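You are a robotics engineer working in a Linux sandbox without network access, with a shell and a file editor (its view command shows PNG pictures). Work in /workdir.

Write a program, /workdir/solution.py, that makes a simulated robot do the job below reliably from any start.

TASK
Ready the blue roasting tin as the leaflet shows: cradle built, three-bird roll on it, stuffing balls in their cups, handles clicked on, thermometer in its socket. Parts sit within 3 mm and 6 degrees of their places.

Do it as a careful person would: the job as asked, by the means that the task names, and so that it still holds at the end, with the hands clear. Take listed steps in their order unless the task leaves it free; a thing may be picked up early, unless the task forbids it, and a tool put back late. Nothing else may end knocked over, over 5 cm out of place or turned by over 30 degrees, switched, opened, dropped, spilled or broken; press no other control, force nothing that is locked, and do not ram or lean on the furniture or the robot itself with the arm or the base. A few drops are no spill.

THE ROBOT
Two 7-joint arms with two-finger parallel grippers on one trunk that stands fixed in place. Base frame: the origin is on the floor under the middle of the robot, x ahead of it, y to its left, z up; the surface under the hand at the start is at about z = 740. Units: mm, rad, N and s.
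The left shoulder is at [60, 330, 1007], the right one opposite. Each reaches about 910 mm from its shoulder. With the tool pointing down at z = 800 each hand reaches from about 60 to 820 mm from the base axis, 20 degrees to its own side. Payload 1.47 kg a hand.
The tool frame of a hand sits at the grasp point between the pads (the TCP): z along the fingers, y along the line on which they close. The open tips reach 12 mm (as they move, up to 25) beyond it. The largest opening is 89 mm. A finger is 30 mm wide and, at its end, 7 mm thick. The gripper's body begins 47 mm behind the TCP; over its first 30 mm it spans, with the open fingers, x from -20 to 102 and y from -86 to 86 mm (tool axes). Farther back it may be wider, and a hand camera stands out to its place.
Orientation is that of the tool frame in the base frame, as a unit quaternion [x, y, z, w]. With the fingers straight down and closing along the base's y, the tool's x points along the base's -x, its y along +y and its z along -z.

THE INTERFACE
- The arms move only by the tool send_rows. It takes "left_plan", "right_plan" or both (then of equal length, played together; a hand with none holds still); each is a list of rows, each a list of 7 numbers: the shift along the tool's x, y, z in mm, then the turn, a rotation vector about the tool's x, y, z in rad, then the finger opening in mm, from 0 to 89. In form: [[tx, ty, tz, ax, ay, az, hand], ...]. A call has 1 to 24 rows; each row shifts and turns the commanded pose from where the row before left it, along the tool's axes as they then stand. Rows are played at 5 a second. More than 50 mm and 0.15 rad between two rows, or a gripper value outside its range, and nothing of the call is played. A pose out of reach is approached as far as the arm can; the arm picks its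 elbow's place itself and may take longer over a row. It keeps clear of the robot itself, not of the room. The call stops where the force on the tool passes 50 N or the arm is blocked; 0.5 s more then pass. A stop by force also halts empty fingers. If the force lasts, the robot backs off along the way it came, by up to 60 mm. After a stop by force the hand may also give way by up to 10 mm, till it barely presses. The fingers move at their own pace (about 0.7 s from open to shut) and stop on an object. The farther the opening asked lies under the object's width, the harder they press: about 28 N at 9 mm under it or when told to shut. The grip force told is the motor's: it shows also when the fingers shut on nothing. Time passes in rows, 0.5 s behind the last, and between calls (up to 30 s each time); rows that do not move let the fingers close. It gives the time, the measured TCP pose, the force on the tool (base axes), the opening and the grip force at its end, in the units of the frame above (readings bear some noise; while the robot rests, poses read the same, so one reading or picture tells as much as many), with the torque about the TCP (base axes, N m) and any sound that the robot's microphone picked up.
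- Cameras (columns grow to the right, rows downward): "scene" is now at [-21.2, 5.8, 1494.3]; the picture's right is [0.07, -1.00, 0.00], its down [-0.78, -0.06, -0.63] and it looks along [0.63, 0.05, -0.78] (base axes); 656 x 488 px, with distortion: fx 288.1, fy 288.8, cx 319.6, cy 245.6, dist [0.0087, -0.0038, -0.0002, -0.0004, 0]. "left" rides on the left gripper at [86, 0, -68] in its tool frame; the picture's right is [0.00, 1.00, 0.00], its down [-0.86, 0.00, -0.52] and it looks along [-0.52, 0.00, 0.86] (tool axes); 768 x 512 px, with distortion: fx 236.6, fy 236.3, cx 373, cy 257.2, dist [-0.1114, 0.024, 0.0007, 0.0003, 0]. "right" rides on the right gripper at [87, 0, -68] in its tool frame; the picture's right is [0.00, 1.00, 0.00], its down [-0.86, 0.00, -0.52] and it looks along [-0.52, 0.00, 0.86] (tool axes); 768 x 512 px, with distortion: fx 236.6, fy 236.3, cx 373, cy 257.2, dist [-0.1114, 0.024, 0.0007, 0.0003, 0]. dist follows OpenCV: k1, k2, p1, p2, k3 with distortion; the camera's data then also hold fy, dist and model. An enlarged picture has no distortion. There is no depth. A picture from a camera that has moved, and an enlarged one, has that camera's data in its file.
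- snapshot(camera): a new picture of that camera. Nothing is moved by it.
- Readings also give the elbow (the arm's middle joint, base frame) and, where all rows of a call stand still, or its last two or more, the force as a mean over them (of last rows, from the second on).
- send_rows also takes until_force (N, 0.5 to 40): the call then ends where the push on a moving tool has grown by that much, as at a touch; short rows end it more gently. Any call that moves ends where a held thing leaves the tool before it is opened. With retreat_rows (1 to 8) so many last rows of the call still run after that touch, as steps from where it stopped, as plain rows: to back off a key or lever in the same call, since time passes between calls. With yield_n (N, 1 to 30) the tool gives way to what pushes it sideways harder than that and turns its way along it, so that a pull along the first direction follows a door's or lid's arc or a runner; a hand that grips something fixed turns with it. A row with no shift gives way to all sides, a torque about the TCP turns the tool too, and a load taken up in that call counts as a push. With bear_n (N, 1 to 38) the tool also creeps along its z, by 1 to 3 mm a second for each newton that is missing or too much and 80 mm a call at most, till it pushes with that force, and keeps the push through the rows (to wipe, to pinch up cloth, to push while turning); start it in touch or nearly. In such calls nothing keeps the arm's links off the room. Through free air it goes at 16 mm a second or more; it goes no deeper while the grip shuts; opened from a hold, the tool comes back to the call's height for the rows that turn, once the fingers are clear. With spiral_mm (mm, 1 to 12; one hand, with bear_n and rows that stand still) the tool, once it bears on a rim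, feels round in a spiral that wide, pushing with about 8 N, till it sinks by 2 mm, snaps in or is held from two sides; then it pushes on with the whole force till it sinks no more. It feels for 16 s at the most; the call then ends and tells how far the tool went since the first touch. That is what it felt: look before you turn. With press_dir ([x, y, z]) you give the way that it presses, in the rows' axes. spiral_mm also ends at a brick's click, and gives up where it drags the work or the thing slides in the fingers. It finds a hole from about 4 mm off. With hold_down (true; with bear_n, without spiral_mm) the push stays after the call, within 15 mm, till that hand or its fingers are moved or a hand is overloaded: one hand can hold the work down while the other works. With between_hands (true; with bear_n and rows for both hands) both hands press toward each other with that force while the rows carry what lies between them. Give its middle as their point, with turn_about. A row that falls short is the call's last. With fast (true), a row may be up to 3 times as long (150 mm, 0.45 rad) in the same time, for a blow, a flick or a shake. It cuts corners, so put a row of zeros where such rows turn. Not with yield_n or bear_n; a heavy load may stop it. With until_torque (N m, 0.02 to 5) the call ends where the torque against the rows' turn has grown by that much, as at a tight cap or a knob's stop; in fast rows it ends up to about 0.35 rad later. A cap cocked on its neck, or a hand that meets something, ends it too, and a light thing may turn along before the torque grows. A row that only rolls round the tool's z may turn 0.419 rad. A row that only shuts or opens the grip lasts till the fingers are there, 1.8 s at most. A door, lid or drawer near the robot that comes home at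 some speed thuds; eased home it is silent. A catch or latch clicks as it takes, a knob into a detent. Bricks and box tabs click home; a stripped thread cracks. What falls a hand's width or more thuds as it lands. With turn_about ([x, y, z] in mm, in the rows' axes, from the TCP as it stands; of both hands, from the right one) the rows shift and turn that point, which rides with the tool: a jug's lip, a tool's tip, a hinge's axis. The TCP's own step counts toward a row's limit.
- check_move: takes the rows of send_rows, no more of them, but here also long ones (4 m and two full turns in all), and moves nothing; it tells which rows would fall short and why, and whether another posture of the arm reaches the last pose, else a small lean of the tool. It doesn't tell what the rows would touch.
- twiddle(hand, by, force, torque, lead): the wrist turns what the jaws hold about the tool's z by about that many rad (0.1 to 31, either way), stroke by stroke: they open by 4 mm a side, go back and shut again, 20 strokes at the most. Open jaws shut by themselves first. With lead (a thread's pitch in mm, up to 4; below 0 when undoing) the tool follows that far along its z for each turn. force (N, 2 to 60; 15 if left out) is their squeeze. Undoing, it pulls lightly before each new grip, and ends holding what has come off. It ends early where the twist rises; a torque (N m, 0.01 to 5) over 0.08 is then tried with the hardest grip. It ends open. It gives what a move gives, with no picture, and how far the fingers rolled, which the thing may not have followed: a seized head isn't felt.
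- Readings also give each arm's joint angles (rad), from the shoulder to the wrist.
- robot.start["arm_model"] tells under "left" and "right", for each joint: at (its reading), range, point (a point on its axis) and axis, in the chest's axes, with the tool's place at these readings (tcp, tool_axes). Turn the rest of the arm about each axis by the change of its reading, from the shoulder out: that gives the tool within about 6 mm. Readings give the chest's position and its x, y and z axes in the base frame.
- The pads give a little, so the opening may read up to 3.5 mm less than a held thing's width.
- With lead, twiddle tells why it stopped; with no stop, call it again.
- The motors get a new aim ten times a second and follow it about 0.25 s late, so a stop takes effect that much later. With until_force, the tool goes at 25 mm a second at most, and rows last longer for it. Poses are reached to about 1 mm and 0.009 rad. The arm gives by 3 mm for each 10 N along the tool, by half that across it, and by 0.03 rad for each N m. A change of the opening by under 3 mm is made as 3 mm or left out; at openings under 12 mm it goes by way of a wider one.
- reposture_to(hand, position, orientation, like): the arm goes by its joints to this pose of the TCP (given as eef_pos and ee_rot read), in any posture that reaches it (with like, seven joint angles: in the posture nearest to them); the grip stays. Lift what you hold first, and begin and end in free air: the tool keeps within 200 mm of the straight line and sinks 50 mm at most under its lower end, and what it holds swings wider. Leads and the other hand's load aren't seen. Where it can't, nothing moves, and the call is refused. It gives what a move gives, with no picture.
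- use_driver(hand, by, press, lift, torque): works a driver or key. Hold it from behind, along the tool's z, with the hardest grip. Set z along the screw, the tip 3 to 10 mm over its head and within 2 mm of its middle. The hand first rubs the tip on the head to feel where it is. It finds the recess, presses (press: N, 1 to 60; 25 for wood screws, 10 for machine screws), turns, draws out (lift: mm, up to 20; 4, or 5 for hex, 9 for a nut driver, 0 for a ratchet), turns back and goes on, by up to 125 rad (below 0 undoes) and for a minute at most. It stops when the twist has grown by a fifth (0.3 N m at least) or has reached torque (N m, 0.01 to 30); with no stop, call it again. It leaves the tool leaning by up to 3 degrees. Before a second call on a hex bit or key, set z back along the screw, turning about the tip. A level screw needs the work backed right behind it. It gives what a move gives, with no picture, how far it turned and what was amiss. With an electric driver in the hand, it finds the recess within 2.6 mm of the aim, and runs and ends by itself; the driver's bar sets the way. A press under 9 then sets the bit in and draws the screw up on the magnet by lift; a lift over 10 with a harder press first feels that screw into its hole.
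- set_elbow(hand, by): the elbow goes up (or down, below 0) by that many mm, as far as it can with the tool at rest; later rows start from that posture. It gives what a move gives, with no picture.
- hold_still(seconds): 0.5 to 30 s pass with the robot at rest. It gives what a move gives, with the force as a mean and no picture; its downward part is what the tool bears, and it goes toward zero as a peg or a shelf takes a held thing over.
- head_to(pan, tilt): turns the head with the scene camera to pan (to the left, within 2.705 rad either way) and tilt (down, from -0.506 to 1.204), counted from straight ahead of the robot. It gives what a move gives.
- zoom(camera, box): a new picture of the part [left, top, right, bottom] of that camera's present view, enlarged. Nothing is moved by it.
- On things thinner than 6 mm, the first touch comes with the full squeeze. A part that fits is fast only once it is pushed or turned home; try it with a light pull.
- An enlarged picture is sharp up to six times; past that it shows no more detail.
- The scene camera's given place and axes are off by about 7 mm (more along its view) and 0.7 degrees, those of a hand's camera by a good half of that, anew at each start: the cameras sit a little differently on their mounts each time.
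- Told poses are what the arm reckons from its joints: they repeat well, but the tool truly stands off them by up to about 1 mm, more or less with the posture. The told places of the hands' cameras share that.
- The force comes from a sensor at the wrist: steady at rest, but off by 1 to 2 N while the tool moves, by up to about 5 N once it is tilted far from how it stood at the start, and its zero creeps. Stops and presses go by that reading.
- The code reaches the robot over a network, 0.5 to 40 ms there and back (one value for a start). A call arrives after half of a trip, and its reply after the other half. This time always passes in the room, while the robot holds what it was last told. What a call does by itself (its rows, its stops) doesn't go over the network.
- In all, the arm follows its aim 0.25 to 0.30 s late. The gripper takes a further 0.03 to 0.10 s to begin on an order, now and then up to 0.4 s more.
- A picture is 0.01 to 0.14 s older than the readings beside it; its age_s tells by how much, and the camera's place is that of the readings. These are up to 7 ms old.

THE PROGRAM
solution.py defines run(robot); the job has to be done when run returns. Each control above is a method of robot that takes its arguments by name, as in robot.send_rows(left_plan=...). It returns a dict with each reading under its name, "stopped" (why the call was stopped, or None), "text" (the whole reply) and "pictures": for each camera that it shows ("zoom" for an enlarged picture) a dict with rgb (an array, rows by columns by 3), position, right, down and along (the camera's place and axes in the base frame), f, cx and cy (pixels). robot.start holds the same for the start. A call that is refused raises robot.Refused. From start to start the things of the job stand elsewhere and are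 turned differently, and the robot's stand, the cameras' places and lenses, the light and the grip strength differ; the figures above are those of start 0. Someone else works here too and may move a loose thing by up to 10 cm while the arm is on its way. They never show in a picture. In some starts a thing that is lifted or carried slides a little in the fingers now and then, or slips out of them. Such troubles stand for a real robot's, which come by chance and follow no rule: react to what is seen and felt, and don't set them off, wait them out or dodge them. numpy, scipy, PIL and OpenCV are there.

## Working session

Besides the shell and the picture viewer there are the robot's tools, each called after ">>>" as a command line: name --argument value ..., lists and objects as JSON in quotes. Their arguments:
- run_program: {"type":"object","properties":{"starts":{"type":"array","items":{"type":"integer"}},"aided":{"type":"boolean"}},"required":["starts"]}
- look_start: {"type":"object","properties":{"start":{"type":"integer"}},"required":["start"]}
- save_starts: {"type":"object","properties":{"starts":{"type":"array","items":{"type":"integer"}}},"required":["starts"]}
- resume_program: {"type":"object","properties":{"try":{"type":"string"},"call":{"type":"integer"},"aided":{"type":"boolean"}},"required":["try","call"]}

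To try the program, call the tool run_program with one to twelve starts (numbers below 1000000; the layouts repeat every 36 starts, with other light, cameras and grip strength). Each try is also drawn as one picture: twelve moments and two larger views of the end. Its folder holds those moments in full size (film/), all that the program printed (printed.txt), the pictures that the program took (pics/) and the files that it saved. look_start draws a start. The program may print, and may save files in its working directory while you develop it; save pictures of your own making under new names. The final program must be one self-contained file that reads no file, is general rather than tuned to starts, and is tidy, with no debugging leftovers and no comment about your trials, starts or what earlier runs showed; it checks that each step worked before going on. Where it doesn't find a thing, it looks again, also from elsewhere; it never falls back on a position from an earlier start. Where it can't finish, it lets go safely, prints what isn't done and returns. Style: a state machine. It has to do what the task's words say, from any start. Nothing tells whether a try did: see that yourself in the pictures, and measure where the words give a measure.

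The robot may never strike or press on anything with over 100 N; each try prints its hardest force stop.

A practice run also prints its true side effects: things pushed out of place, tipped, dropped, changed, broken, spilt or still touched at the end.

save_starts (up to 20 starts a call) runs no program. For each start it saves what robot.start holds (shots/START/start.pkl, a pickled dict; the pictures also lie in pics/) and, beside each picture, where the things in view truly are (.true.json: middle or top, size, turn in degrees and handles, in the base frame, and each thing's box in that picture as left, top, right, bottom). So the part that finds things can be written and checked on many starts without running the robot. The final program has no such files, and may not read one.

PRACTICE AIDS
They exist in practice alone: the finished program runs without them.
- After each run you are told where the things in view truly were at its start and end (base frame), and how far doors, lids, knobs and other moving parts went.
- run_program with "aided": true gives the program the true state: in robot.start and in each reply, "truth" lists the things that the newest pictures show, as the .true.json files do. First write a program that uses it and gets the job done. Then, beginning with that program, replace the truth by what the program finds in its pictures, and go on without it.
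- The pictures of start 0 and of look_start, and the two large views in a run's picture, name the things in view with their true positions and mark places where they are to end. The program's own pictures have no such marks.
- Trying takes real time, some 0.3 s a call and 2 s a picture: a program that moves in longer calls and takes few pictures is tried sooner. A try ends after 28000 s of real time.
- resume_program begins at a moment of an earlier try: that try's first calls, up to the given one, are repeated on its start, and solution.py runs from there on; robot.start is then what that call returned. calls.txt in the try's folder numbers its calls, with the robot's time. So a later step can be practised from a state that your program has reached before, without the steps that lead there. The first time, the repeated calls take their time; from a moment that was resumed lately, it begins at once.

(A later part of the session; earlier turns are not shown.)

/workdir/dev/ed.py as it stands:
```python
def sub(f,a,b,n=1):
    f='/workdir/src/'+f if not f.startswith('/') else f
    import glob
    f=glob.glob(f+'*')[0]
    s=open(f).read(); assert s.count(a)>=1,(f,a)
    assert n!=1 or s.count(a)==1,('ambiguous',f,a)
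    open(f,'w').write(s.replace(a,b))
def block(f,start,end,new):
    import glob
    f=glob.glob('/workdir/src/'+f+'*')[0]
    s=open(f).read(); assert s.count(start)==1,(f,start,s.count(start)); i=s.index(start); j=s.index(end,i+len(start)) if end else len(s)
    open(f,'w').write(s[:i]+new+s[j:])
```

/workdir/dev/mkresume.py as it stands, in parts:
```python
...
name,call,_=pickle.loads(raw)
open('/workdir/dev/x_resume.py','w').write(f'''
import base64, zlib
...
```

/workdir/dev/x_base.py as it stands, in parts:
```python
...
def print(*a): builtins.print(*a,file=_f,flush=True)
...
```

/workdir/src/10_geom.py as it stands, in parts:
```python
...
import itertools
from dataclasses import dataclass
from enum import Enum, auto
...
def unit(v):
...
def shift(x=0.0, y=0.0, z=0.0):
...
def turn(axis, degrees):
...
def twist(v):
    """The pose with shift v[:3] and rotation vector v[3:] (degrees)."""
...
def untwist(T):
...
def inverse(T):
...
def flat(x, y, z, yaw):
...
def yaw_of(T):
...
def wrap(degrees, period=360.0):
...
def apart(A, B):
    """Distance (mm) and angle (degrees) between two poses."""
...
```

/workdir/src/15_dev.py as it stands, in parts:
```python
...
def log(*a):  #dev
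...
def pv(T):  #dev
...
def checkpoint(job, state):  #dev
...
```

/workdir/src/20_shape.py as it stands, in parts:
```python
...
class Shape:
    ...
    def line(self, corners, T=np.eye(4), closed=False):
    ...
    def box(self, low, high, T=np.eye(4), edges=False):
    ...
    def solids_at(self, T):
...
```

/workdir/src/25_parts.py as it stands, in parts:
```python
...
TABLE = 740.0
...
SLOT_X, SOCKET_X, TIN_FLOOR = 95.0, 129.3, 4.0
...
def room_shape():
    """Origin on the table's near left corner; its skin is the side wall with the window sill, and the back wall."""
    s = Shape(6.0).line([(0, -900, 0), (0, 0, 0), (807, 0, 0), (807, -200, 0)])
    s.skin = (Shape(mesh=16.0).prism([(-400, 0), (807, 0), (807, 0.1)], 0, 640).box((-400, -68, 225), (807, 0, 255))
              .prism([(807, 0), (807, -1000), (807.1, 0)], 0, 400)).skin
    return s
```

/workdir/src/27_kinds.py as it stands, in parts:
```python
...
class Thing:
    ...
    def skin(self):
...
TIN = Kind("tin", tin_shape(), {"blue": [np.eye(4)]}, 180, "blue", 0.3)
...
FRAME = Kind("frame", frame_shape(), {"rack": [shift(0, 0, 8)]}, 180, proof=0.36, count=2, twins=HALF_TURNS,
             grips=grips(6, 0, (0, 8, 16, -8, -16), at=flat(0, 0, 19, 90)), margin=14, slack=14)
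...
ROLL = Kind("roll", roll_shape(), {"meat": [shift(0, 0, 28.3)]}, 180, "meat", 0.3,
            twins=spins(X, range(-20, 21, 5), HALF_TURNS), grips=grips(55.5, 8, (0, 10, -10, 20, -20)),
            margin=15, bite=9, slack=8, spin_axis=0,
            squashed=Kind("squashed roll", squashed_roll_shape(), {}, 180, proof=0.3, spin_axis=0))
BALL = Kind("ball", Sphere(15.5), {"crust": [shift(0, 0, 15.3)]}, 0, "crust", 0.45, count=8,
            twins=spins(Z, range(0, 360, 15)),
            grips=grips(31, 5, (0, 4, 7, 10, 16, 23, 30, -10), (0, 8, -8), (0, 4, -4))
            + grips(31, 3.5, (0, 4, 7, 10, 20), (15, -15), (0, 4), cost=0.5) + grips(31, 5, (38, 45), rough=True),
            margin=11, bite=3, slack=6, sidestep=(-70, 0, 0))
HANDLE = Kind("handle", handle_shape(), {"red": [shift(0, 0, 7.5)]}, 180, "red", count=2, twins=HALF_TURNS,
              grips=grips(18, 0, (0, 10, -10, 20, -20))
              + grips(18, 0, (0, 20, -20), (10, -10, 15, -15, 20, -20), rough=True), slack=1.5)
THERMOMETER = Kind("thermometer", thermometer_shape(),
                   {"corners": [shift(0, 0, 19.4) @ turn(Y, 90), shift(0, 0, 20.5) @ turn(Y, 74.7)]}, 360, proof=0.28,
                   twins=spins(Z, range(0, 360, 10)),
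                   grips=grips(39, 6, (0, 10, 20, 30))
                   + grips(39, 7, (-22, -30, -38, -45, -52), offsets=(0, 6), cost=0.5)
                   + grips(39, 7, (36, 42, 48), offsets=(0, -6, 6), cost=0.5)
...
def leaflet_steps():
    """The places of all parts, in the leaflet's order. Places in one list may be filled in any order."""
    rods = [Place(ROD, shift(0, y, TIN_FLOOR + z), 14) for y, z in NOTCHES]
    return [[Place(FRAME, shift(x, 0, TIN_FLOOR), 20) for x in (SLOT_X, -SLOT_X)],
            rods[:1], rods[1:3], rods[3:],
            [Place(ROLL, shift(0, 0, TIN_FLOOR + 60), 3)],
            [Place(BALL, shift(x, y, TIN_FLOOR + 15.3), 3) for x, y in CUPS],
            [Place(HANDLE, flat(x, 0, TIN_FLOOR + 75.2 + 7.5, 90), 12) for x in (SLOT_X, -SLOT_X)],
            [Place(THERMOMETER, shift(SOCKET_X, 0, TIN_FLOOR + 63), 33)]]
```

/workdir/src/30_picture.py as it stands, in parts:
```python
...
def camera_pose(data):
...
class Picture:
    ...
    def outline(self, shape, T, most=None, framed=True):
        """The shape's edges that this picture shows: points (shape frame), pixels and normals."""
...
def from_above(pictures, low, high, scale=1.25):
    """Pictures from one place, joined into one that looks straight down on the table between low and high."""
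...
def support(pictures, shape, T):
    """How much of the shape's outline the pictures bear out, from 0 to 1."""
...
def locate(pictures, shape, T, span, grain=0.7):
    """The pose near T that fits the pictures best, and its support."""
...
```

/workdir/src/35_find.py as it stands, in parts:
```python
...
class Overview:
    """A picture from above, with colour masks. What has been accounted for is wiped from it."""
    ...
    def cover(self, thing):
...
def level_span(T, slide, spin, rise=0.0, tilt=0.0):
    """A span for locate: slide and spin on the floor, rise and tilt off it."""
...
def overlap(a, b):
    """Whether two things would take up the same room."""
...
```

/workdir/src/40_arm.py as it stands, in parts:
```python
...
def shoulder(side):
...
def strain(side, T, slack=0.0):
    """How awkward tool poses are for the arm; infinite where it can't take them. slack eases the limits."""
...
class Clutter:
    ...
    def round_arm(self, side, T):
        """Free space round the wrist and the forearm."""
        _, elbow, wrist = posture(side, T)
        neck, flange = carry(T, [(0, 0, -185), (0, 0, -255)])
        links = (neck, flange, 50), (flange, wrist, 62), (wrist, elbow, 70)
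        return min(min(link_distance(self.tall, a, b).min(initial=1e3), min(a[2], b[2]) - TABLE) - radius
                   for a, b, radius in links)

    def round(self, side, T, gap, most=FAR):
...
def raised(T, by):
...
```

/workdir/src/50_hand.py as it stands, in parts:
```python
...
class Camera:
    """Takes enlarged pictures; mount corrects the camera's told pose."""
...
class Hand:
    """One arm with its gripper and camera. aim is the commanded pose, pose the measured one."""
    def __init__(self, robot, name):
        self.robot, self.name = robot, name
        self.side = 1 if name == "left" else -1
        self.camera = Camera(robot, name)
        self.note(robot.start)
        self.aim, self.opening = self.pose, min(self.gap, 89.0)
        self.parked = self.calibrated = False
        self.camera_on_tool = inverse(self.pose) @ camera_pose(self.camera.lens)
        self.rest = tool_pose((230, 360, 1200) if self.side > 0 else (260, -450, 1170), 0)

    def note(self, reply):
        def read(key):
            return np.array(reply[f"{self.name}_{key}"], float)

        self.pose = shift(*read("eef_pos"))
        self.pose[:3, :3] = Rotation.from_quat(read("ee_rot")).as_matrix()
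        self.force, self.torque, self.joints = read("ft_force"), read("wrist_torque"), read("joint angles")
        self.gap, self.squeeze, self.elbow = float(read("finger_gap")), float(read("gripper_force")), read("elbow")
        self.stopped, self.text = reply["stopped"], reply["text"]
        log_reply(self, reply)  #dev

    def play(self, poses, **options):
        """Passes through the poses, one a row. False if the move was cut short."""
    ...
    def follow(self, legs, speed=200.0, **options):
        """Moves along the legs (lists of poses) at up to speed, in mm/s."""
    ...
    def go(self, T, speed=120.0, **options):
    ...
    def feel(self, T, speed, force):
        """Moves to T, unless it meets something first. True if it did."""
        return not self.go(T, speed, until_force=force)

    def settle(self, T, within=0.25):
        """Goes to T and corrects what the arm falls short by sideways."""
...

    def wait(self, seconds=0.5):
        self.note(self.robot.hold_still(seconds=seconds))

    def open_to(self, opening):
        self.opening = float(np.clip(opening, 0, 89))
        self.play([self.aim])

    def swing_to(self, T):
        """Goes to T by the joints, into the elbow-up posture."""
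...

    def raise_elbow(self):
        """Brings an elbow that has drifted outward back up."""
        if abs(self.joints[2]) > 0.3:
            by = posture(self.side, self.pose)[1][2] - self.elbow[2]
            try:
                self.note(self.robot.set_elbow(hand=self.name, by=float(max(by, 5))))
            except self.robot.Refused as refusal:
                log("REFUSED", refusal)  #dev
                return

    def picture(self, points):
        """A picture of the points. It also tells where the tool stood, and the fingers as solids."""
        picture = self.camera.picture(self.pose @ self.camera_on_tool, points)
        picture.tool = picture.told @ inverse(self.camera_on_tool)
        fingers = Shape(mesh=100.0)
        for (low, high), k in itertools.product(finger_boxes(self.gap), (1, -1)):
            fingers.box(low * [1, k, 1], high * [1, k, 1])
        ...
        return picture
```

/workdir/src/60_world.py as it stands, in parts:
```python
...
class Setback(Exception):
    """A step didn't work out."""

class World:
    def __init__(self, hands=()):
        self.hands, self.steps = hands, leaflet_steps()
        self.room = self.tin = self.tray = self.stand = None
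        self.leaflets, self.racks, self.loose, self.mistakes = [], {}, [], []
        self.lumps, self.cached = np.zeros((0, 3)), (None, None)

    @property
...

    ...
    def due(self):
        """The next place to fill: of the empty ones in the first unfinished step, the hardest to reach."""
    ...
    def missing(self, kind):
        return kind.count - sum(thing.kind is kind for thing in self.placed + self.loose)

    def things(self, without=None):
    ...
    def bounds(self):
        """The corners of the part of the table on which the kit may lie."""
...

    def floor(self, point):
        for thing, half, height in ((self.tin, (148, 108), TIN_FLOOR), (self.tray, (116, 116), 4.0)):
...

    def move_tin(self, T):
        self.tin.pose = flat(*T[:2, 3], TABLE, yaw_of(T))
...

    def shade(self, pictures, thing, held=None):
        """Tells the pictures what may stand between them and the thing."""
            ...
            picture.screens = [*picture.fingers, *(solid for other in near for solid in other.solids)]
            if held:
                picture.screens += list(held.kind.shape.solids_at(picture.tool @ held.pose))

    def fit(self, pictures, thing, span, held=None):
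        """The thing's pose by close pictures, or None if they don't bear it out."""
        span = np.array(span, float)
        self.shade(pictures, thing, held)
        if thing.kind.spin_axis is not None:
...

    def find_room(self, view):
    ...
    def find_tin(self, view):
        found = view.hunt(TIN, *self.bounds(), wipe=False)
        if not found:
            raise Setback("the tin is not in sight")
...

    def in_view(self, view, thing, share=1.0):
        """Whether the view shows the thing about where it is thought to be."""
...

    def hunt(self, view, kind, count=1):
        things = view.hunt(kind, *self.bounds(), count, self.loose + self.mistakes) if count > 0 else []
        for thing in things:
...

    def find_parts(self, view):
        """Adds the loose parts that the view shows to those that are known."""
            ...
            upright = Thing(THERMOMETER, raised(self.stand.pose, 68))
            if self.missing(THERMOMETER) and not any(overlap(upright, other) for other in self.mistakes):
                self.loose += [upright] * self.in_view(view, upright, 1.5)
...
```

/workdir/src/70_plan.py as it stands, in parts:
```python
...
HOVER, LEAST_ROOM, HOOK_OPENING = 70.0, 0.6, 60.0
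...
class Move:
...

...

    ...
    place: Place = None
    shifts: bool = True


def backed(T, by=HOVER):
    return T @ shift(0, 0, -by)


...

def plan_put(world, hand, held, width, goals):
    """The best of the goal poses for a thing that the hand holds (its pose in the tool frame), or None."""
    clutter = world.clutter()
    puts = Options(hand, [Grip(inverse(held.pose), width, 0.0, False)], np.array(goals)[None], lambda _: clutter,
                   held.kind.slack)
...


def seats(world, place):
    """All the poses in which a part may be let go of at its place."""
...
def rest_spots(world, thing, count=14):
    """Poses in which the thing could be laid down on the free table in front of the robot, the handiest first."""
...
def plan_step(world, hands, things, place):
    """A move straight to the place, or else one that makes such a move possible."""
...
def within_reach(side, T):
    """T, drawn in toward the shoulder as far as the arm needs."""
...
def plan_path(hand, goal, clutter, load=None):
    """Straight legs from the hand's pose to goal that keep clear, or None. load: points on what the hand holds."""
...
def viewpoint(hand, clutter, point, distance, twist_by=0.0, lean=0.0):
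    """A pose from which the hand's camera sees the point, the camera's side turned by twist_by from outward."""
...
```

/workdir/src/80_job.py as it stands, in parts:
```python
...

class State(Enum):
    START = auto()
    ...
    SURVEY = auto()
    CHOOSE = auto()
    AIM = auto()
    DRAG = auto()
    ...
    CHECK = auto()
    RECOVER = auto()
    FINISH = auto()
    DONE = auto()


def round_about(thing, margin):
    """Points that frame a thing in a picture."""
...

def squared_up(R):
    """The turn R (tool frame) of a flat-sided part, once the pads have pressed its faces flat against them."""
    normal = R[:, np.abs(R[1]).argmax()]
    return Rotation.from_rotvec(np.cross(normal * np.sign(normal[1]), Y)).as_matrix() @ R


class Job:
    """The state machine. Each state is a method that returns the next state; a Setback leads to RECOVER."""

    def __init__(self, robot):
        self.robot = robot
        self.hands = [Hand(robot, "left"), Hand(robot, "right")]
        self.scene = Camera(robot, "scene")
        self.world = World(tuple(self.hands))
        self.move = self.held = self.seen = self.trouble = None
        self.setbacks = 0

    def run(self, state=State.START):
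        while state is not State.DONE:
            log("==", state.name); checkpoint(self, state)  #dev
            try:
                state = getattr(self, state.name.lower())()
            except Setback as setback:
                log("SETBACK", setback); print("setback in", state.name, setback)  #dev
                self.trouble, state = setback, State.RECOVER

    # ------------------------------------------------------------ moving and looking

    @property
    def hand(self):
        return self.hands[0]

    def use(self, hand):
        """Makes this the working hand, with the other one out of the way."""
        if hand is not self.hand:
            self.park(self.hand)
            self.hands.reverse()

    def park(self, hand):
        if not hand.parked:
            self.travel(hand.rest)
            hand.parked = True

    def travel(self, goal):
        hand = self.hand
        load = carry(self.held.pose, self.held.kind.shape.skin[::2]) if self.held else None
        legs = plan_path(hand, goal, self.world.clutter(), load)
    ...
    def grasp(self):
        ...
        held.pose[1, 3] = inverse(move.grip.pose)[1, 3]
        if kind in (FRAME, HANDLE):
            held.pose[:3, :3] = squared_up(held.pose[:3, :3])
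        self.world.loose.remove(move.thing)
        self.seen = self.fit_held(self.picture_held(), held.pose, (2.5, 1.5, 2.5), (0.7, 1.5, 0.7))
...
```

View /workdir/m1.png

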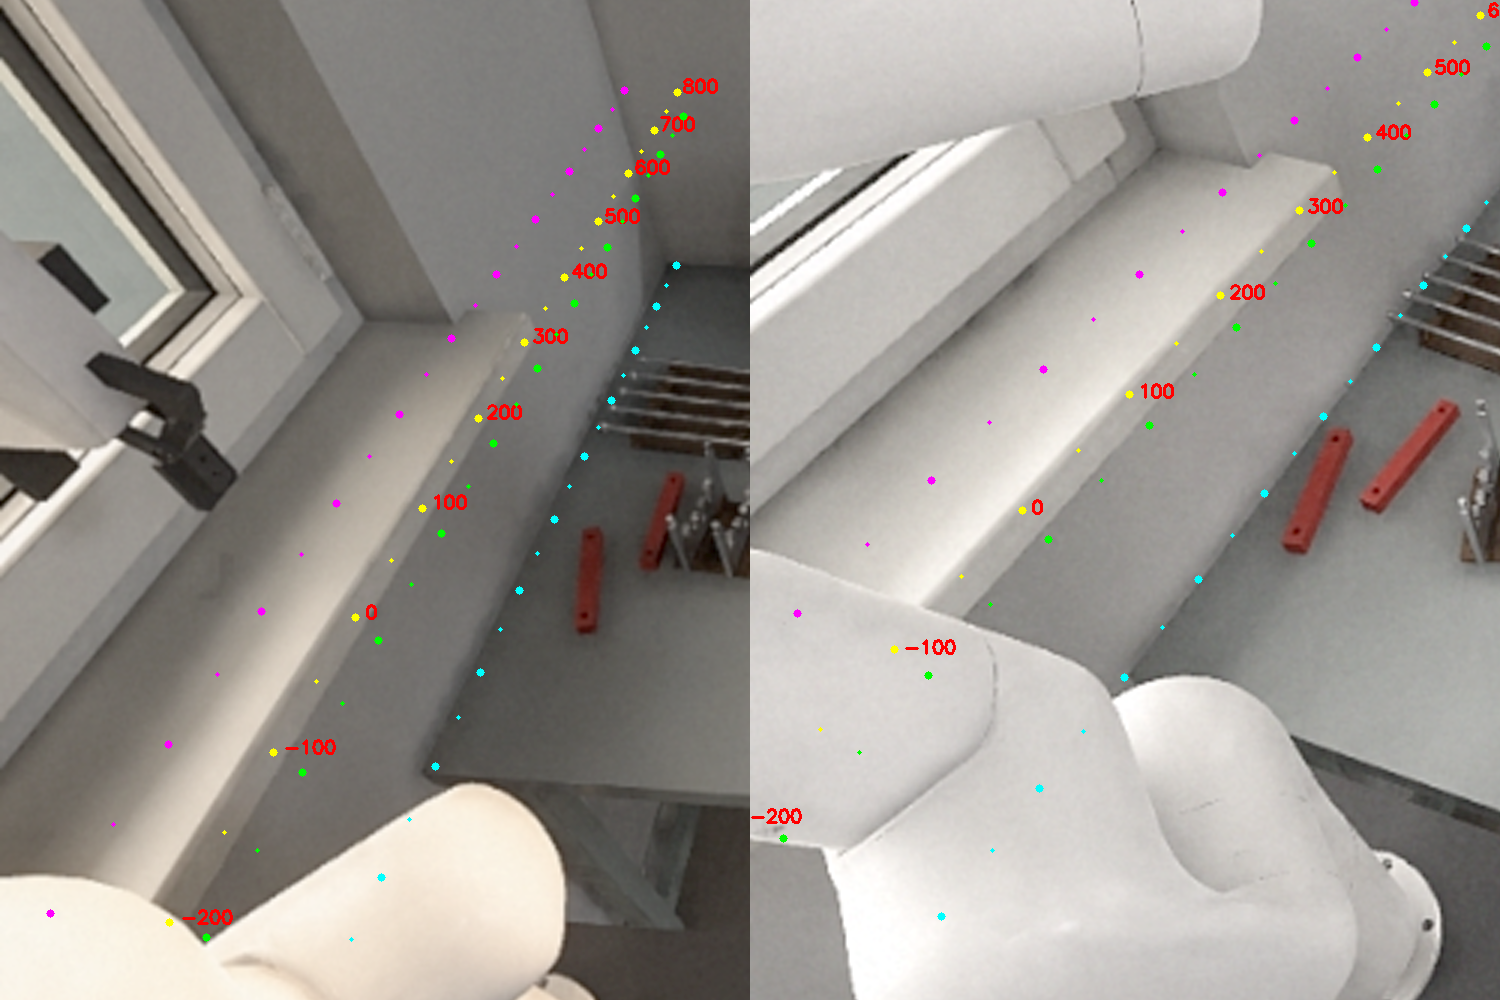

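```bash
cd /workdir && python3 dev/lg.py 018 0 400 'fit frame|placed' && python3 - <<'E'
import sys; sys.path.insert(0,'dev')
from ed import *
sub('25','.box((-400, -68, 225), (807, 0, 255))','.box((-400, -68, 225), (365, 0, 255))')
sub('40','(wrist, elbow, 70)','(wrist, elbow, 84)')
# hand
sub('50','''        self.stopped, self.text = reply["stopped"], reply["text"]
''','''        self.stopped = reply["stopped"]
        self.snapped = any(line.startswith("heard") and "snap" in line for line in reply["text"].splitlines())
''')
sub('50','self.parked = self.calibrated = False','self.parked = False')
sub('50','''        return not self.go(T, speed, until_force=force)
''','''        speed = max(speed, apart(self.aim, T)[0] / 4.6)
        return not self.go(T, speed, until_force=force)

    def press(self, force):
        """Pushes straight down in short steps till something snaps or the force is reached, and eases off again.

        The arm gives outward as it pushes, so the aim is drawn in to match. True if something snapped."""
        aim, start, free, snapped = self.aim, self.pose[:3, 3], self.force, False
        outward = unit((start - shoulder(self.side))[:2])
        for _ in range(16):
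            if snapped or self.force[2] - free[2] > force:
                break
            aside = 0.3 * (self.force - free)[:2] - 0.5 * (self.pose[:3, 3] - start)[:2] - 0.75 * outward
            self.play([shift(*aside, -2.5) @ self.aim], until_force=40)
            snapped = self.snapped
        self.follow([[raised(aim, self.pose[2, 3] - start[2])]], 30, until_force=40)
        return snapped
''')
block('50','    def wait(self','    def open_to','')
block('50','    def raise_elbow','    def picture(self, points)','')
# world
sub('60','self.room = self.tin = self.tray = self.stand = None','self.room = self.tin = self.tray = self.stand = self.held = None')
sub('60','self.leaflets, self.racks, self.loose, self.mistakes = [], {}, [], []','self.leaflets, self.racks, self.loose, self.doubts = [], {}, [], []')
sub('60','''class World:
''','''class World:
    """Poses are in the base frame, but that of the held part is in the tool frame.

    doubts are finds that a close look did not bear out."""

''')
sub('60','''        return kind.count - sum(thing.kind is kind for thing in self.placed + self.loose)
''','''        return kind.count - sum(thing.kind is kind for thing in (*self.placed, *self.loose, self.held) if thing)

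    def mistakes(self):
        return [thing for thing in self.doubts if sum(overlap(thing, other) for other in self.doubts) > 1]
''')
sub('60','def shade(self, pictures, thing, held=None):','def shade(self, pictures, thing):')
sub('60','''            if held:
                picture.screens += list(held.kind.shape.solids_at(picture.tool @ held.pose))
''','''            if self.held and picture.fingers and thing.kind not in (self.held.kind, self.held.kind.squashed):
                picture.screens += list(self.held.kind.shape.solids_at(picture.tool @ self.held.pose))
''')
sub('60','def fit(self, pictures, thing, span, held=None):','def fit(self, pictures, thing, span):')
sub('60','self.shade(pictures, thing, held)','self.shade(pictures, thing)')
block('60','    def in_view','    def hunt','''    def share_shown(self, pictures, thing):
        """How much of the thing's outline nothing else hides in these pictures."""
        def count():
            return sum(len(picture.outline(thing.kind.shape, thing.pose)[0]) for picture in pictures)

        self.shade(pictures, thing)
        shown = count()
        for picture in pictures:
            picture.screens = []
        return shown / max(count(), 1)

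    def in_view(self, view, thing, share):
        """Whether the view shows the thing about where it is thought to be, with that share of the usual proof."""
        self.shade([view.whole], thing)
        proof = locate([view.whole], thing.kind.shape, thing.pose, level_span(thing.pose, 5, 0), 1.0)[1]
        log("  in view", thing.kind.name, pv(thing.pose), proof)  #dev
        return bool(proof > share * thing.kind.proof)

    def forget_absent(self, view):
        self.loose = [thing for thing in self.loose
                      if self.share_shown([view.whole], thing) < 0.5 or self.in_view(view, thing, 0.7)]

''')
sub('60','self.loose + self.mistakes) if','self.loose + self.mistakes()) if')
sub('60','for other in self.mistakes):','for other in self.mistakes()):')
sub('60','''        found = view.hunt(TIN, *self.bounds(), wipe=False)
''','''        if self.tin and self.in_view(view, self.tin, 1.5):
            return
        found = view.hunt(TIN, *self.bounds(), wipe=False)
''')
E
python3 - <<'E'
s=open('/workdir/src/80_job.py').read()
head=s[:s.index('class Job:')].replace('''    CHOOSE = auto()
''','''    SEARCH = auto()
    CHOOSE = auto()
''').replace('''    RECOVER = auto()
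''','''    INSPECT = auto()
    RECOVER = auto()
''').replace('''class State(Enum):''','''PATIENCE, TOLERANCE = 8, 2.4
PROBES = [(0.0, 0.0)] + [radius * turn(Z, angle)[:2, 0] for radius, step in ((1.6, 60), (3.1, 36))
                         for angle in range(0, 360, step)]


class State(Enum):''')
body='''class Job:
    """The state machine. Each state is a method that returns the next state; a Setback leads to RECOVER.

    setbacks are counted since the last part went in. seen is the held part's pose as the hand's camera last had it."""

    def __init__(self, robot):
        self.robot = robot
        self.hands = [Hand(robot, "left"), Hand(robot, "right")]
        self.scene = Camera(robot, "scene")
        self.world = World(tuple(self.hands))
        self.move = self.seen = self.trouble = self.last_known = None
        self.calibrated = self.inspected = False
        self.setbacks = 0

    def run(self, state=State.START):
        while state is not State.DONE:
            log("==", state.name); checkpoint(self, state)  #dev
            try:
                state = getattr(self, state.name.lower())()
            except (Setback, self.robot.Refused) as setback:
                log("SETBACK", setback); print("setback in", state.name, setback)  #dev
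                self.trouble, state = setback, State.RECOVER

    # ------------------------------------------------------------ moving and looking

    @property
    def hand(self):
        return self.hands[0]

    def use(self, hand):
        """Makes this the working hand, with the other one out of the way."""
        if hand is not self.hand:
            self.park()
            self.hands.reverse()

    def park(self):
        if not self.hand.parked:
            self.travel(self.hand.rest)
            self.hand.parked = True

    def travel(self, goal):
        """Takes the working hand to goal on a clear path, and brings an elbow that has drifted back up."""
        hand, held, clutter = self.hand, self.world.held, self.world.clutter()
        legs = plan_path(hand, goal, clutter, carry(held.pose, held.kind.shape.skin[::2]) if held else None)
        if legs is None:
            raise Setback("there is no clear way for the arm")
        hand.parked = False
        if not hand.follow(legs, 160 if held else 220):
            raise Setback("the arm was stopped on its way")
        if abs(hand.joints[2]) > (0.12 if clutter.round_arm(hand.side, goal) < 45 else 0.4):
            hand.swing_to(goal)

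    def overview(self):
        self.park()
        pose, pictures = camera_pose(self.scene.lens), []
        for xs, ys in itertools.product(((150, 530), (530, 930)), ((-520, -140), (-140, 240), (240, 640))):
            pictures.append(self.scene.picture(pose, list(itertools.product(xs, ys, (TABLE, TABLE + 40)))))
        return Overview(from_above(pictures, (120, -560), (1000, 700)))

    def beside(self, hover, step):
        """A free pose about step (tool axes) from hover, on either side; hover itself if there is none."""
        hand, clutter = self.hand, self.world.clutter()
        poses = (raised(hover, up) @ shift(*np.multiply(step, share)) for up in (0, 20) for share in (1, -1, 0.6, -0.6))
        return next((T for T in poses if strain(hand.side, T) < 9 and clutter.round(hand.side, T, hand.opening) > 12),
                    hover)

    def look(self, points, *poses):
        pictures = []
        for T in poses:
            if T is not self.hand.aim:
                self.travel(T)
            pictures.append(self.hand.picture(points))
        return pictures

    def sight_tin(self, pictures):
        """Brings the tin's pose up to date, and returns it as these pictures have it."""
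        T = self.world.fit(pictures, self.world.tin, [6, 6, 1, 0.2, 0.2, 2])
        if T is None or support(pictures, TIN.shape, T) < 0.45:
            raise Setback("the tin isn't where it was")
        self.world.move_tin(T)
        return T

    # ------------------------------------------------------------ states: getting to know the table

    def start(self):
        for hand in self.hands:
            hand.parked = hand.parked or hand.swing_to(hand.rest)
        view = self.overview()
        self.world.find_room(view)
        self.world.find_tin(view)
        return State.CALIBRATE

    def calibrate(self):
        """Corrects the mounts of all cameras by their views of the tin."""
        world, tin = self.world, self.world.tin
        for hand in world.hands:
            self.use(hand)
            pictures, poses = [], []
            for distance, twist_by, lean in ((280, 0, 0), (240, 75, 0), (240, -75, 0), (230, 0, 30)):
                T = viewpoint(hand, world.clutter(), tin.pose[:3, 3], distance, twist_by, lean)
                if T is None:
                    continue
                pictures += self.look(round_about(tin, 20), T)
                slide = 16 if poses else 32
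                poses.append(world.fit(pictures[-1:], tin, [slide, slide, 16, 0.7, 0.7, 3]))
                if poses[-1] is None:
                    raise Setback("the tin isn't where it was")
            mount, T = calibrate(pictures, poses, tin.pose, [20, 20, 2, 0.3, 0.3, 3])
            log("mount", hand.name, untwist(mount), pv(T), [support([p], TIN.shape, T) for p in pictures])  #dev
            if min(support([picture], TIN.shape, T) for picture in pictures) < 0.45:
                raise Setback("the views of the tin don't agree")
            hand.camera.mount = mount
            world.move_tin(T)
        self.park()
        picture = self.scene.picture(camera_pose(self.scene.lens), round_about(tin, 40))
        T = world.fit([picture], tin, [30, 30, 0, 0, 0, 3])
        if T is None:
            raise Setback("the tin isn't where it was")
        self.scene.mount, _ = calibrate([picture], [T], tin.pose, [0.3, 0.3, 0.3, 0.05, 0.05, 0.1])
        log("mount scene", untwist(self.scene.mount))  #dev
        self.calibrated = True
        return State.SURVEY

    def survey(self):
        world, view = self.world, self.overview()
        world.find_room(view)
        world.find_tin(view)
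        world.forget_absent(view)
        world.lumps = world.find_parts(view)
        return State.CARRY if world.held else State.CHOOSE

    def search(self):
        """Looks for a part with the hands' cameras: where it was last known, in and behind the tin, and all round."""
        world, kind, (x, y) = self.world, self.world.due().kind, self.world.tin.pose[:2, 3]
        spots = [(x, y), (x + 140, y + 90), (x + 140, y - 90), (x, y + 290), (x, y - 290), (x - 240, y + 150),
                 (x - 240, y - 150)]
        for spot in ([] if self.last_known is None else [self.last_known[:2]]) + spots:
            point = np.array([*spot, TABLE])
            for hand in sorted(self.hands, key=lambda hand: np.linalg.norm(point - shoulder(hand.side))):
                T = viewpoint(hand, world.clutter(), point, 290)
                if T is not None:
                    self.use(hand)
                    pictures = self.look(point + list(itertools.product((-190, 190), (-190, 190), [0])), T)
                    world.find_strays(Overview(from_above(pictures, point - 300, point + 300)), kind)
                    break
            if any(thing.kind is kind for thing in world.loose):
                return State.CHOOSE
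        raise Setback(f"no {kind.name} is in sight")

    def choose(self):
        world, place = self.world, self.world.due()
        if not place:
            return State.FINISH if self.inspected else State.INSPECT
        things = [thing for thing in world.loose if thing.kind is place.kind]
        if not things:
            return State.SEARCH
        astray = [thing for thing in things if world.in_tin(thing.pose[:3, 3])]
        self.move = plan_step(world, self.hands, astray or things, place)
        if not self.move:
            raise Setback(f"no {place.kind.name} can be brought to its place")
        log("move", self.move.hand.name, place.kind.name, pv(self.move.pick), "->", pv(self.move.put), self.move.place is not None)  #dev
        return State.AIM

    # ------------------------------------------------------------ states: taking a part

    def lose_sight_of(self, thing):
        self.world.loose.remove(thing)
        self.world.doubts.append(thing)
        raise Setback(f"the {thing.kind.name} isn't where it was")

    def aim(self):
        world, thing, hover = self.world, self.move.thing, backed(self.move.pick)
        self.use(self.move.hand)
        self.hand.opening, self.last_known = self.move.opening, thing.pose[:3, 3]
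        pictures = self.look(round_about(thing, 22), self.beside(hover, thing.kind.sidestep), hover)
        T = world.fit(pictures, thing, level_span(thing.pose, 10, 6, 3, 1))
        if T is None:
            self.lose_sight_of(thing)
        thing.pose = T
        self.move = plan_step(world, [self.hand], [thing], world.due())
        if not self.move:
            return State.CHOOSE
        return State.GRASP if self.move.grip else State.DRAG

    def approach(self):
        """Brings the open fingers to the move's pick pose, with a last look at the part on the way."""
        hand, move, thing = self.hand, self.move, self.move.thing
        hand.opening = move.opening
        if max(apart(hand.aim, backed(move.pick))) > 8:
            self.travel(backed(move.pick))
        hand.go(backed(move.pick, 32))
        T = self.world.fit([hand.picture(round_about(thing, 15))], thing, level_span(thing.pose, 8, 5))
        if T is None or apart(T, thing.pose)[0] > 4:
            hand.go(backed(move.pick))
            self.lose_sight_of(thing)
        if hand.feel(move.pick, 15, 4):
            hand.go(backed(move.pick))
            raise Setback("the fingers met something on their way down")

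    def drag(self):
        hand, move = self.hand, self.move
        self.approach()
        hand.feel(move.put, 25, 8)
        move.thing.pose = hand.pose @ inverse(move.pick) @ move.thing.pose
        hand.go(backed(hand.aim))
        return State.CHOOSE

    def grasp(self):
        world, hand, move, kind = self.world, self.hand, self.move, self.move.thing.kind
        self.approach()
        hand.open_to(move.grip.width - kind.bite)
        if kind is BALL and hand.squeeze < 1.5:
            hand.open_to(hand.opening - 3)
        if not self.gripping():
            hand.open_to(move.opening)
            hand.go(backed(move.pick))
            raise Setback(f"the fingers missed the {kind.name}")
        world.loose.remove(move.thing)
        world.held = held = Thing(kind, inverse(hand.pose) @ move.pick @ inverse(move.grip.pose))
        log("held", untwist(held.pose @ move.grip.pose))  #dev
        held.pose[1, 3] = inverse(move.grip.pose)[1, 3]
        if move.grip.flat:
            held.pose = squared_up(held.pose, move.grip.width)
        if kind is not BALL:
            self.seen = self.fit_held(self.picture_held(), held.pose, (2.5, 1.5, 2.5), (0.7, 1.5, 0.7))
        return State.LIFT

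    def gripping(self):
        hand = self.hand
        return max(hand.opening + 0.7, 3) < hand.gap < self.move.grip.width + 3 and hand.squeeze > 1.5

    def picture_held(self):
        held = self.world.held
        return self.hand.picture(round_about(Thing(held.kind, self.hand.pose @ held.pose), 10))

    def fit_held(self, picture, pose, slides, turns):
        """The held part's pose in the tool frame as the picture has it, within slides and turns (tool axes) of pose."""
        kind, axes = self.world.held.kind, np.abs(pose[:3, :3].T).round(1)
        T = self.world.fit([picture], Thing(kind.squashed or kind, picture.tool @ pose), np.r_[axes @ slides, axes @ turns])
        if T is not None: log("  in hand", untwist(inverse(picture.tool) @ T @ self.move.grip.pose))  #dev
        return pose if T is None else inverse(picture.tool) @ T

    def has_slid(self):
        """Whether the held part has moved in the fingers since it was last seen; if so, its pose is corrected."""
        held = self.world.held
        if not self.gripping():
            raise Setback(f"the {held.kind.name} has slipped out of the fingers")
        if held.kind is BALL:
            return False
        picture, shape = self.picture_held(), (held.kind.squashed or held.kind).shape
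        poses = [self.seen, self.fit_held(picture, self.seen, (5, 0, 5), (0, 5, 0)),
                 self.fit_held(picture, self.seen, (15, 0, 15), (0, 25, 0))]
        proofs = [support([picture], shape, picture.tool @ pose) for pose in poses]
        log("  slid?", np.round(proofs, 2))  #dev
        now = poses[np.argmax(proofs - np.array([0, 0.08, 0.13]))]
        if now is self.seen:
            return False
        log("SLID", untwist(now @ inverse(self.seen))); print("slid", held.kind.name, untwist(now @ inverse(self.seen)).round(1))  #dev
        held.pose, self.seen = now @ inverse(self.seen) @ held.pose, now
        return True

    def lift(self):
        hand = self.hand
        if not hand.go(raised(hand.aim, 50), 60):
            raise Setback(f"the {self.world.held.kind.name} didn't come up")
        self.has_slid()
        return State.CARRY

    # ------------------------------------------------------------ states: putting it in its place

    def goal_aside(self):
        """Where to lay the held part down on the table."""
        world, move, held = self.world, self.move, self.world.held
        planned = move.put @ inverse(move.grip.pose)
        for spots in ([planned] * move.shifts, rest_spots(world, Thing(held.kind, planned))):
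            goals = [T @ twin for T in spots for twin in held.kind.twins]
            goal = plan_put(world, self.hand, move.grip.width, goals) if goals else None
            if goal is not None:
                return goal
        raise Setback(f"there is nowhere to put the {held.kind.name}")

    def carry(self):
        world, hand, move, held = self.world, self.hand, self.move, self.world.held
        afresh = move.grip.rough or held.kind is not FRAME and self.setbacks % 3 == 2
        goal = None if afresh else plan_put(world, hand, move.grip.width, seats(world, world.due()))
        move.place = None if goal is None else world.due()
        goal = self.goal_aside() if goal is None else goal
        self.travel(raised(goal @ inverse(held.pose), 50))
        if move.place:
            on_tin = inverse(world.tin.pose) @ goal
            goal = self.sight_tin([hand.picture(round_about(world.tin, 10))]) @ on_tin
            if held.kind is HANDLE:
                goal = self.over_pegs(goal)
        if self.has_slid():
            return State.CARRY
        move.put = goal @ inverse(held.pose)
        return State.SEAT

    def over_pegs(self, goal):
        """A handle's goal, set over the pegs of its frame as they stand: a frame can lean in its slot."""
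        world, hover = self.world, self.hand.aim
        frame = min((part for part in world.placed if part.kind is FRAME), key=lambda part: apart(part.pose, goal)[0])
        pictures = self.look(round_about(frame, 8), self.beside(hover, (0, 45, 0)), self.beside(hover, (0, -45, 0)))
        self.travel(hover)
        T = world.fit(pictures, frame, [2, 2, 2, 0.3, 3, 0.6])
        if T is None:
            raise Setback("a frame isn't in its slot")
        return flat(*carry(T, (0, 0, 87)) - 4.3 * Z, yaw_of(goal) + wrap(yaw_of(T) - yaw_of(frame.pose)))

    def seat(self):
        hand, move, kind = self.hand, self.move, self.world.held.kind
        entry = move.place.entry if move.place else 3
        if move.place and kind is FRAME:
            self.tip_in()
        elif move.place and kind in (HANDLE, THERMOMETER):
            self.enter(raised(move.put, entry + 3), 9)
        else:
            hand.settle(raised(move.put, entry + 4))
        hand.feel(raised(hand.aim, move.put[2, 3] - hand.aim[2, 3] - 2.5), *{BALL: (3, 2), ROLL: (3, 3)}.get(kind, (5, 5)))
        height = hand.pose[2, 3] - move.put[2, 3]
        log("seat height", height, "error", hand.pose[:2, 3] - move.put[:2, 3])  #dev
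        if not self.gripping():
            raise Setback(f"the {kind.name} has slipped out of the fingers")
        if move.place and height > (4 if kind is FRAME else 7):
            raise Setback(f"the {kind.name} doesn't go down into its place")
        if move.place and kind is HANDLE and not (hand.snapped or hand.press(32) or self.is_fast()):
            raise Setback("the handle doesn't click on")
        return State.RELEASE

    def enter(self, above, depth):
        """Lowers the held part from above by depth; where it is stopped, tries again a little to the side."""
        hand = self.hand
        for probe in PROBES:
            hand.settle(shift(*probe) @ above)
            if not hand.feel(raised(hand.aim, -depth), 3, 5):
                log("entered at", probe)  #dev
                return
            hand.go(raised(hand.aim, above[2, 3] - hand.aim[2, 3]), 30)
            if not self.gripping():
                break
        raise Setback(f"the {self.world.held.kind.name} doesn't find its way in")

    def tip_in(self):
        """Enters a frame in its slot: one corner first, along to the slot's end, and then the other corner."""
        hand, held = self.hand, self.world.held
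        frame = self.move.put @ held.pose
        end = -np.sign(frame[:3, 1] @ (frame[:3, 3] - shoulder(hand.side)))

        def tool(inset, height, tilt):
            corner = shift(0, end * 57.8)
            return frame @ corner @ shift(0, -end * inset, height) @ turn(X, -end * tilt) @ inverse(held.pose @ corner)

        self.enter(tool(2.5, 23, 3.5), 8.5)
        correction = shift(*(hand.aim[:3, 3] - tool(2.5, 14.5, 3.5)[:3, 3]))
        hand.feel(correction @ tool(-1.5, 14.5, 3.5), 3, 2.5)
        correction = shift(*(hand.aim[:3, 3] - tool(0, 14.5, 3.5)[:3, 3]))
        hand.feel(correction @ tool(0, 14.5, 0), 6, 6)
        log("tipped in", correction[:3, 3], hand.pose[2, 3] - self.move.put[2, 3])  #dev

    def is_fast(self):
        """Tries the held part with a light pull."""
        hand, aim = self.hand, self.hand.aim
        fast = hand.feel(raised(aim, 6), 3, 2.5)
        hand.feel(aim, 5, 10)
        return fast

    def release(self):
        world, hand, move = self.world, self.hand, self.move
        move.thing.pose, world.held = hand.pose @ world.held.pose, None
        hand.open_to(move.grip.width + move.thing.kind.slack)
        hand.go(backed(hand.aim, 25), 40)
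        hand.go(backed(hand.aim, 45))
        self.last_known = move.thing.pose[:3, 3]
        if not move.place:
            world.loose.append(move.thing)
            self.setbacks += self.setbacks % 3 == 2
            return State.CHOOSE
        move.place.part = move.thing
        world.move_tin(world.tin.pose)
        return State.CHECK

    def verify(self, pictures, tin, place, tolerance):
        """Measures a part against its place. One that is off counts as loose again, and one that isn't seen as lost."""
        world, thing = self.world, place.part
        thing.pose = tin @ place.pose
        T = world.fit(pictures, thing, [6, 6, 6, 3, 3, 3] if thing.kind is not BALL else [6, 6, 1, 0, 0, 0])
        log("placed", thing.kind.name, None if T is None else untwist(inverse(thing.pose) @ T))  #dev
        if T is not None and (apart(T, thing.pose)[0] < tolerance or thing.kind is HANDLE):
            return True
        place.part = None
        if T is not None:
            thing.pose = T
            world.loose.append(thing)
        return False

    def check(self):
        hover, place = self.hand.aim, self.move.place
        pictures = self.look(round_about(self.world.tin, 10), hover, self.beside(hover, place.kind.sidestep))
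        if not self.verify(pictures, self.sight_tin(pictures), place, TOLERANCE + 0.3 * self.setbacks):
            raise Setback(f"the {place.kind.name} doesn't sit right")
        self.setbacks = 0
        return State.CHOOSE

    def inspect(self):
        """A last look at the parts that only lie in their places, and that later steps could have shifted."""
        world, hand = self.world, self.hand
        poses = (viewpoint(hand, world.clutter(), carry(world.tin.pose, (x, 0, 40)), 210) for x in (-50, 50))
        pictures = self.look(round_about(world.tin, 10), *(T for T in poses if T is not None))
        if pictures:
            tin = self.sight_tin(pictures)
            for place in world.places:
                if place.kind in (ROLL, BALL) and world.share_shown(pictures, place.part) > 0.6:
                    self.verify(pictures, tin, place, 3.5)
        self.inspected = True
        return State.CHOOSE

    # ------------------------------------------------------------ states: trouble, and the end

    def recover(self):
        world, hand = self.world, self.hand
        self.setbacks += 1
        if world.held and not self.gripping():
            world.held, self.last_known = None, hand.pose[:3, 3]
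        if not hand.parked and hand.aim[2, 3] < TABLE + 150:
            hand.feel(within_reach(hand.side, raised(hand.aim, 40)), 25, 15)
        if self.setbacks > PATIENCE:
            return State.FINISH
        return State.SURVEY if self.calibrated else State.START

    def finish(self):
        world, hand = self.world, self.hand
        with suppress(Setback, self.robot.Refused):
            if world.held:
                self.travel(raised(self.goal_aside() @ inverse(world.held.pose), 30))
        with suppress(Setback, self.robot.Refused):
            if world.held:
                hand.feel(raised(hand.aim, TABLE - carry(hand.aim, world.held.skin)[:, 2].min()), 15, 4)
                hand.open_to(self.move.opening)
                hand.go(backed(hand.aim))
                world.held = None
            self.park()
        undone = Counter(place.kind.name for place in world.places if not place.part)
        if undone:
            print(f"Stopped because {self.trouble}. Not in place:", ", ".join(f"{n} x {name}" for name, n in undone.items()))
        return State.DONE


def run(robot):
    Job(robot).run()
'''
head=head.replace('''def squared_up(R):
    """The turn R (tool frame) of a flat-sided part, once the pads have pressed its faces flat against them."""
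    normal = R[:, np.abs(R[1]).argmax()]
    return Rotation.from_rotvec(np.cross(normal * np.sign(normal[1]), Y)).as_matrix() @ R
''','''def squared_up(T):
    """The pose (tool frame) of a part, once the pads have centred it and pressed its sides flat against them."""
    normal = T[:3, np.abs(T[1, :3]).argmax()]
    out = twist([0, 0, 0, *np.degrees(np.cross(normal * np.sign(normal[1]), Y))]) @ T
    out[:3, 3] = T[:3, 3]
    return out
''')
body=body.replace('''        if move.grip.flat:
            held.pose = squared_up(held.pose, move.grip.width)
''','''        if kind in (FRAME, HANDLE):
            held.pose = squared_up(held.pose)
''')
open('/workdir/src/80_job.py','w').write(head+body)
import sys; sys.path.insert(0,'/workdir/dev')
from ed import *
sub('10','from dataclasses','from collections import Counter\nfrom contextlib import suppress\nfrom dataclasses')
sub('70','''    shifts: bool = True
''','''    shifts: bool = True

    @property
    def opening(self):
        return self.grip.width + self.thing.kind.margin if self.grip else HOOK_OPENING
''')
sub('70','''def plan_put(world, hand, held, width, goals):
    """The best of the goal poses for a thing that the hand holds (its pose in the tool frame), or None."""
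    clutter = world.clutter()
''','''def plan_put(world, hand, width, goals):
    """The best of the goal poses for the thing that the hand holds, or None."""
    held, clutter = world.held, world.clutter()
''')
block('60','    def floor(self','    def move_tin','''    def in_tin(self, point):
        return (np.abs(carry(inverse(self.tin.pose), point)[:2]) < (148, 108)).all()

    def floor(self, point):
        on_tray = self.tray and (np.abs(carry(inverse(self.tray.pose), point)[:2]) < 116).all()
        return TABLE + TIN_FLOOR * bool(on_tray or self.in_tin(point))

''')
s=open('/workdir/src/60_world.py').read().rstrip('\n')+'''

    def find_strays(self, view, kind):
        """Like find_parts, for one kind and a close view; it also looks into the tin."""
        for thing in (*self.leaflets, self.stand, *self.placed, *self.loose):
            if thing:
                view.cover(thing)
        self.loose += self.hunt(view, kind, self.missing(kind))


'''
open('/workdir/src/60_world.py','w').write(s)
sub('27','shift(SOCKET_X, 0, TIN_FLOOR + 63), 33)','shift(SOCKET_X, 0, TIN_FLOOR + 63), 14)')
E
cat > dev/x_fix.py <<'E'
_revived = revived
def revived(robot):
    job, state = _revived(robot)
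    w = job.world
    if not hasattr(w, "held"): w.held = job.held; w.doubts = []; job.calibrated = True; job.inspected = False; job.last_known = None
    return job, state
E
python3 dev/mkresume.py 015 44 dev/x_fix.py
```

```text
115  fit frame (664.3 154.4 744.7 yaw -89.8 z -0.003 0.001 1.000) moved [-0.23 -0.43 0.68 0.16 -0.09 0.02] proof 0.58
168 placed handle [0.06 1.6 2.4 -2.39 -1.41 0.15]
2117 lines
try 015_start0 call 483 state CARRY
```

>>> resume_program --try "015_start0" --call 483

```text
start 0: the program crashed; ended at 808 s after 100 calls; force stops 0; side effects: none; picture: runs/019_start0/film.png
truly, at the start (base frame, mm): blue roasting tin middle [665.0, 60.0, 758.0], turned -90.0 degrees; cradle frame middle [574.0, 318.0, 791.0], turned -95.0 degrees; cradle frame middle [570.0, 270.0, 791.0], turned -95.0 degrees; cradle rod middle [710.0, 375.0, 759.0], turned -95.0 degrees; cradle rod middle [742.0, 372.0, 759.0], turned -95.0 degrees; cradle rod middle [774.0, 370.0, 759.0], turned -95.0 degrees; cradle rod middle [805.0, 367.0, 759.0], turned -95.0 degrees; cradle rod middle [837.0, 365.0, 759.0], turned -95.0 degrees; three-bird roll middle [734.0, -254.0, 772.0], turned -90.0 degrees; stuffing ball middle [621.0, -170.0, 759.0], turned 67.0 degrees; stuffing ball middle [471.0, -71.0, 755.0], turned -67.0 degrees; stuffing ball middle [434.0, -275.0, 755.0], turned 153.0 degrees; stuffing ball middle [603.0, -287.0, 759.0], turned -13.0 degrees; stuffing ball middle [508.0, -317.0, 755.0], turned 102.0 degrees; stuffing ball middle [846.0, -225.0, 755.0], turned -126.0 degrees; stuffing ball middle [453.0, -191.0, 755.0], turned -87.0 degrees
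truly, at the end (base frame, mm): blue roasting tin middle [665.0, 60.0, 758.0], turned -90.0 degrees; cradle frame middle [665.0, 155.0, 787.0], turned -90.0 degrees; cradle frame middle [665.0, -35.0, 787.0], turned -90.0 degrees; cradle rod middle [665.0, 61.0, 770.0], turned -90.0 degrees; cradle rod middle [643.0, 61.0, 780.0], turned -90.0 degrees; cradle rod middle [624.0, 61.0, 786.0], turned -90.0 degrees; three-bird roll middle [665.0, 62.0, 803.0], turned -90.0 degrees; stuffing ball middle [751.0, 28.0, 759.0], turned 38.0 degrees; stuffing ball middle [580.0, 28.0, 759.0], turned -51.0 degrees; stuffing ball middle [580.0, -39.0, 759.0], turned 103.0 degrees; stuffing ball middle [579.0, 159.0, 759.0], turned 8.0 degrees; stuffing ball middle [751.0, 93.0, 759.0], turned -27.0 degrees; stuffing ball middle [579.0, 93.0, 759.0], turned 87.0 degrees; oven thermometer middle [832.0, 155.0, 753.0], turned 173.0 degrees; red lifting handle middle [665.0, 155.0, 827.0], turned -90.0 degrees; red lifting handle middle [665.0, -35.0, 827.0], turned -90.0 degrees
setback in GRASP the thermometer isn't where it was
Traceback (most recent call last):
  File "solution.py", line 2109, in run
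    job.run(state)
    ~~~~~~~^^^^^^^
  File "solution.py", line 1661, in run
    state = getattr(self, state.name.lower())()
  File "solution.py", line 1771, in survey
    world.lumps = world.find_parts(view)
                  ~~~~~~~~~~~~~~~~^^^^^^
  File "solution.py", line 1341, in find_parts
    if self.missing(THERMOMETER) and not any(overlap(upright, other) for other in self.mistakes()):
                                                                                  ~~~~~~~~~~~~~^^
TypeError: 'list' object is not callable
```

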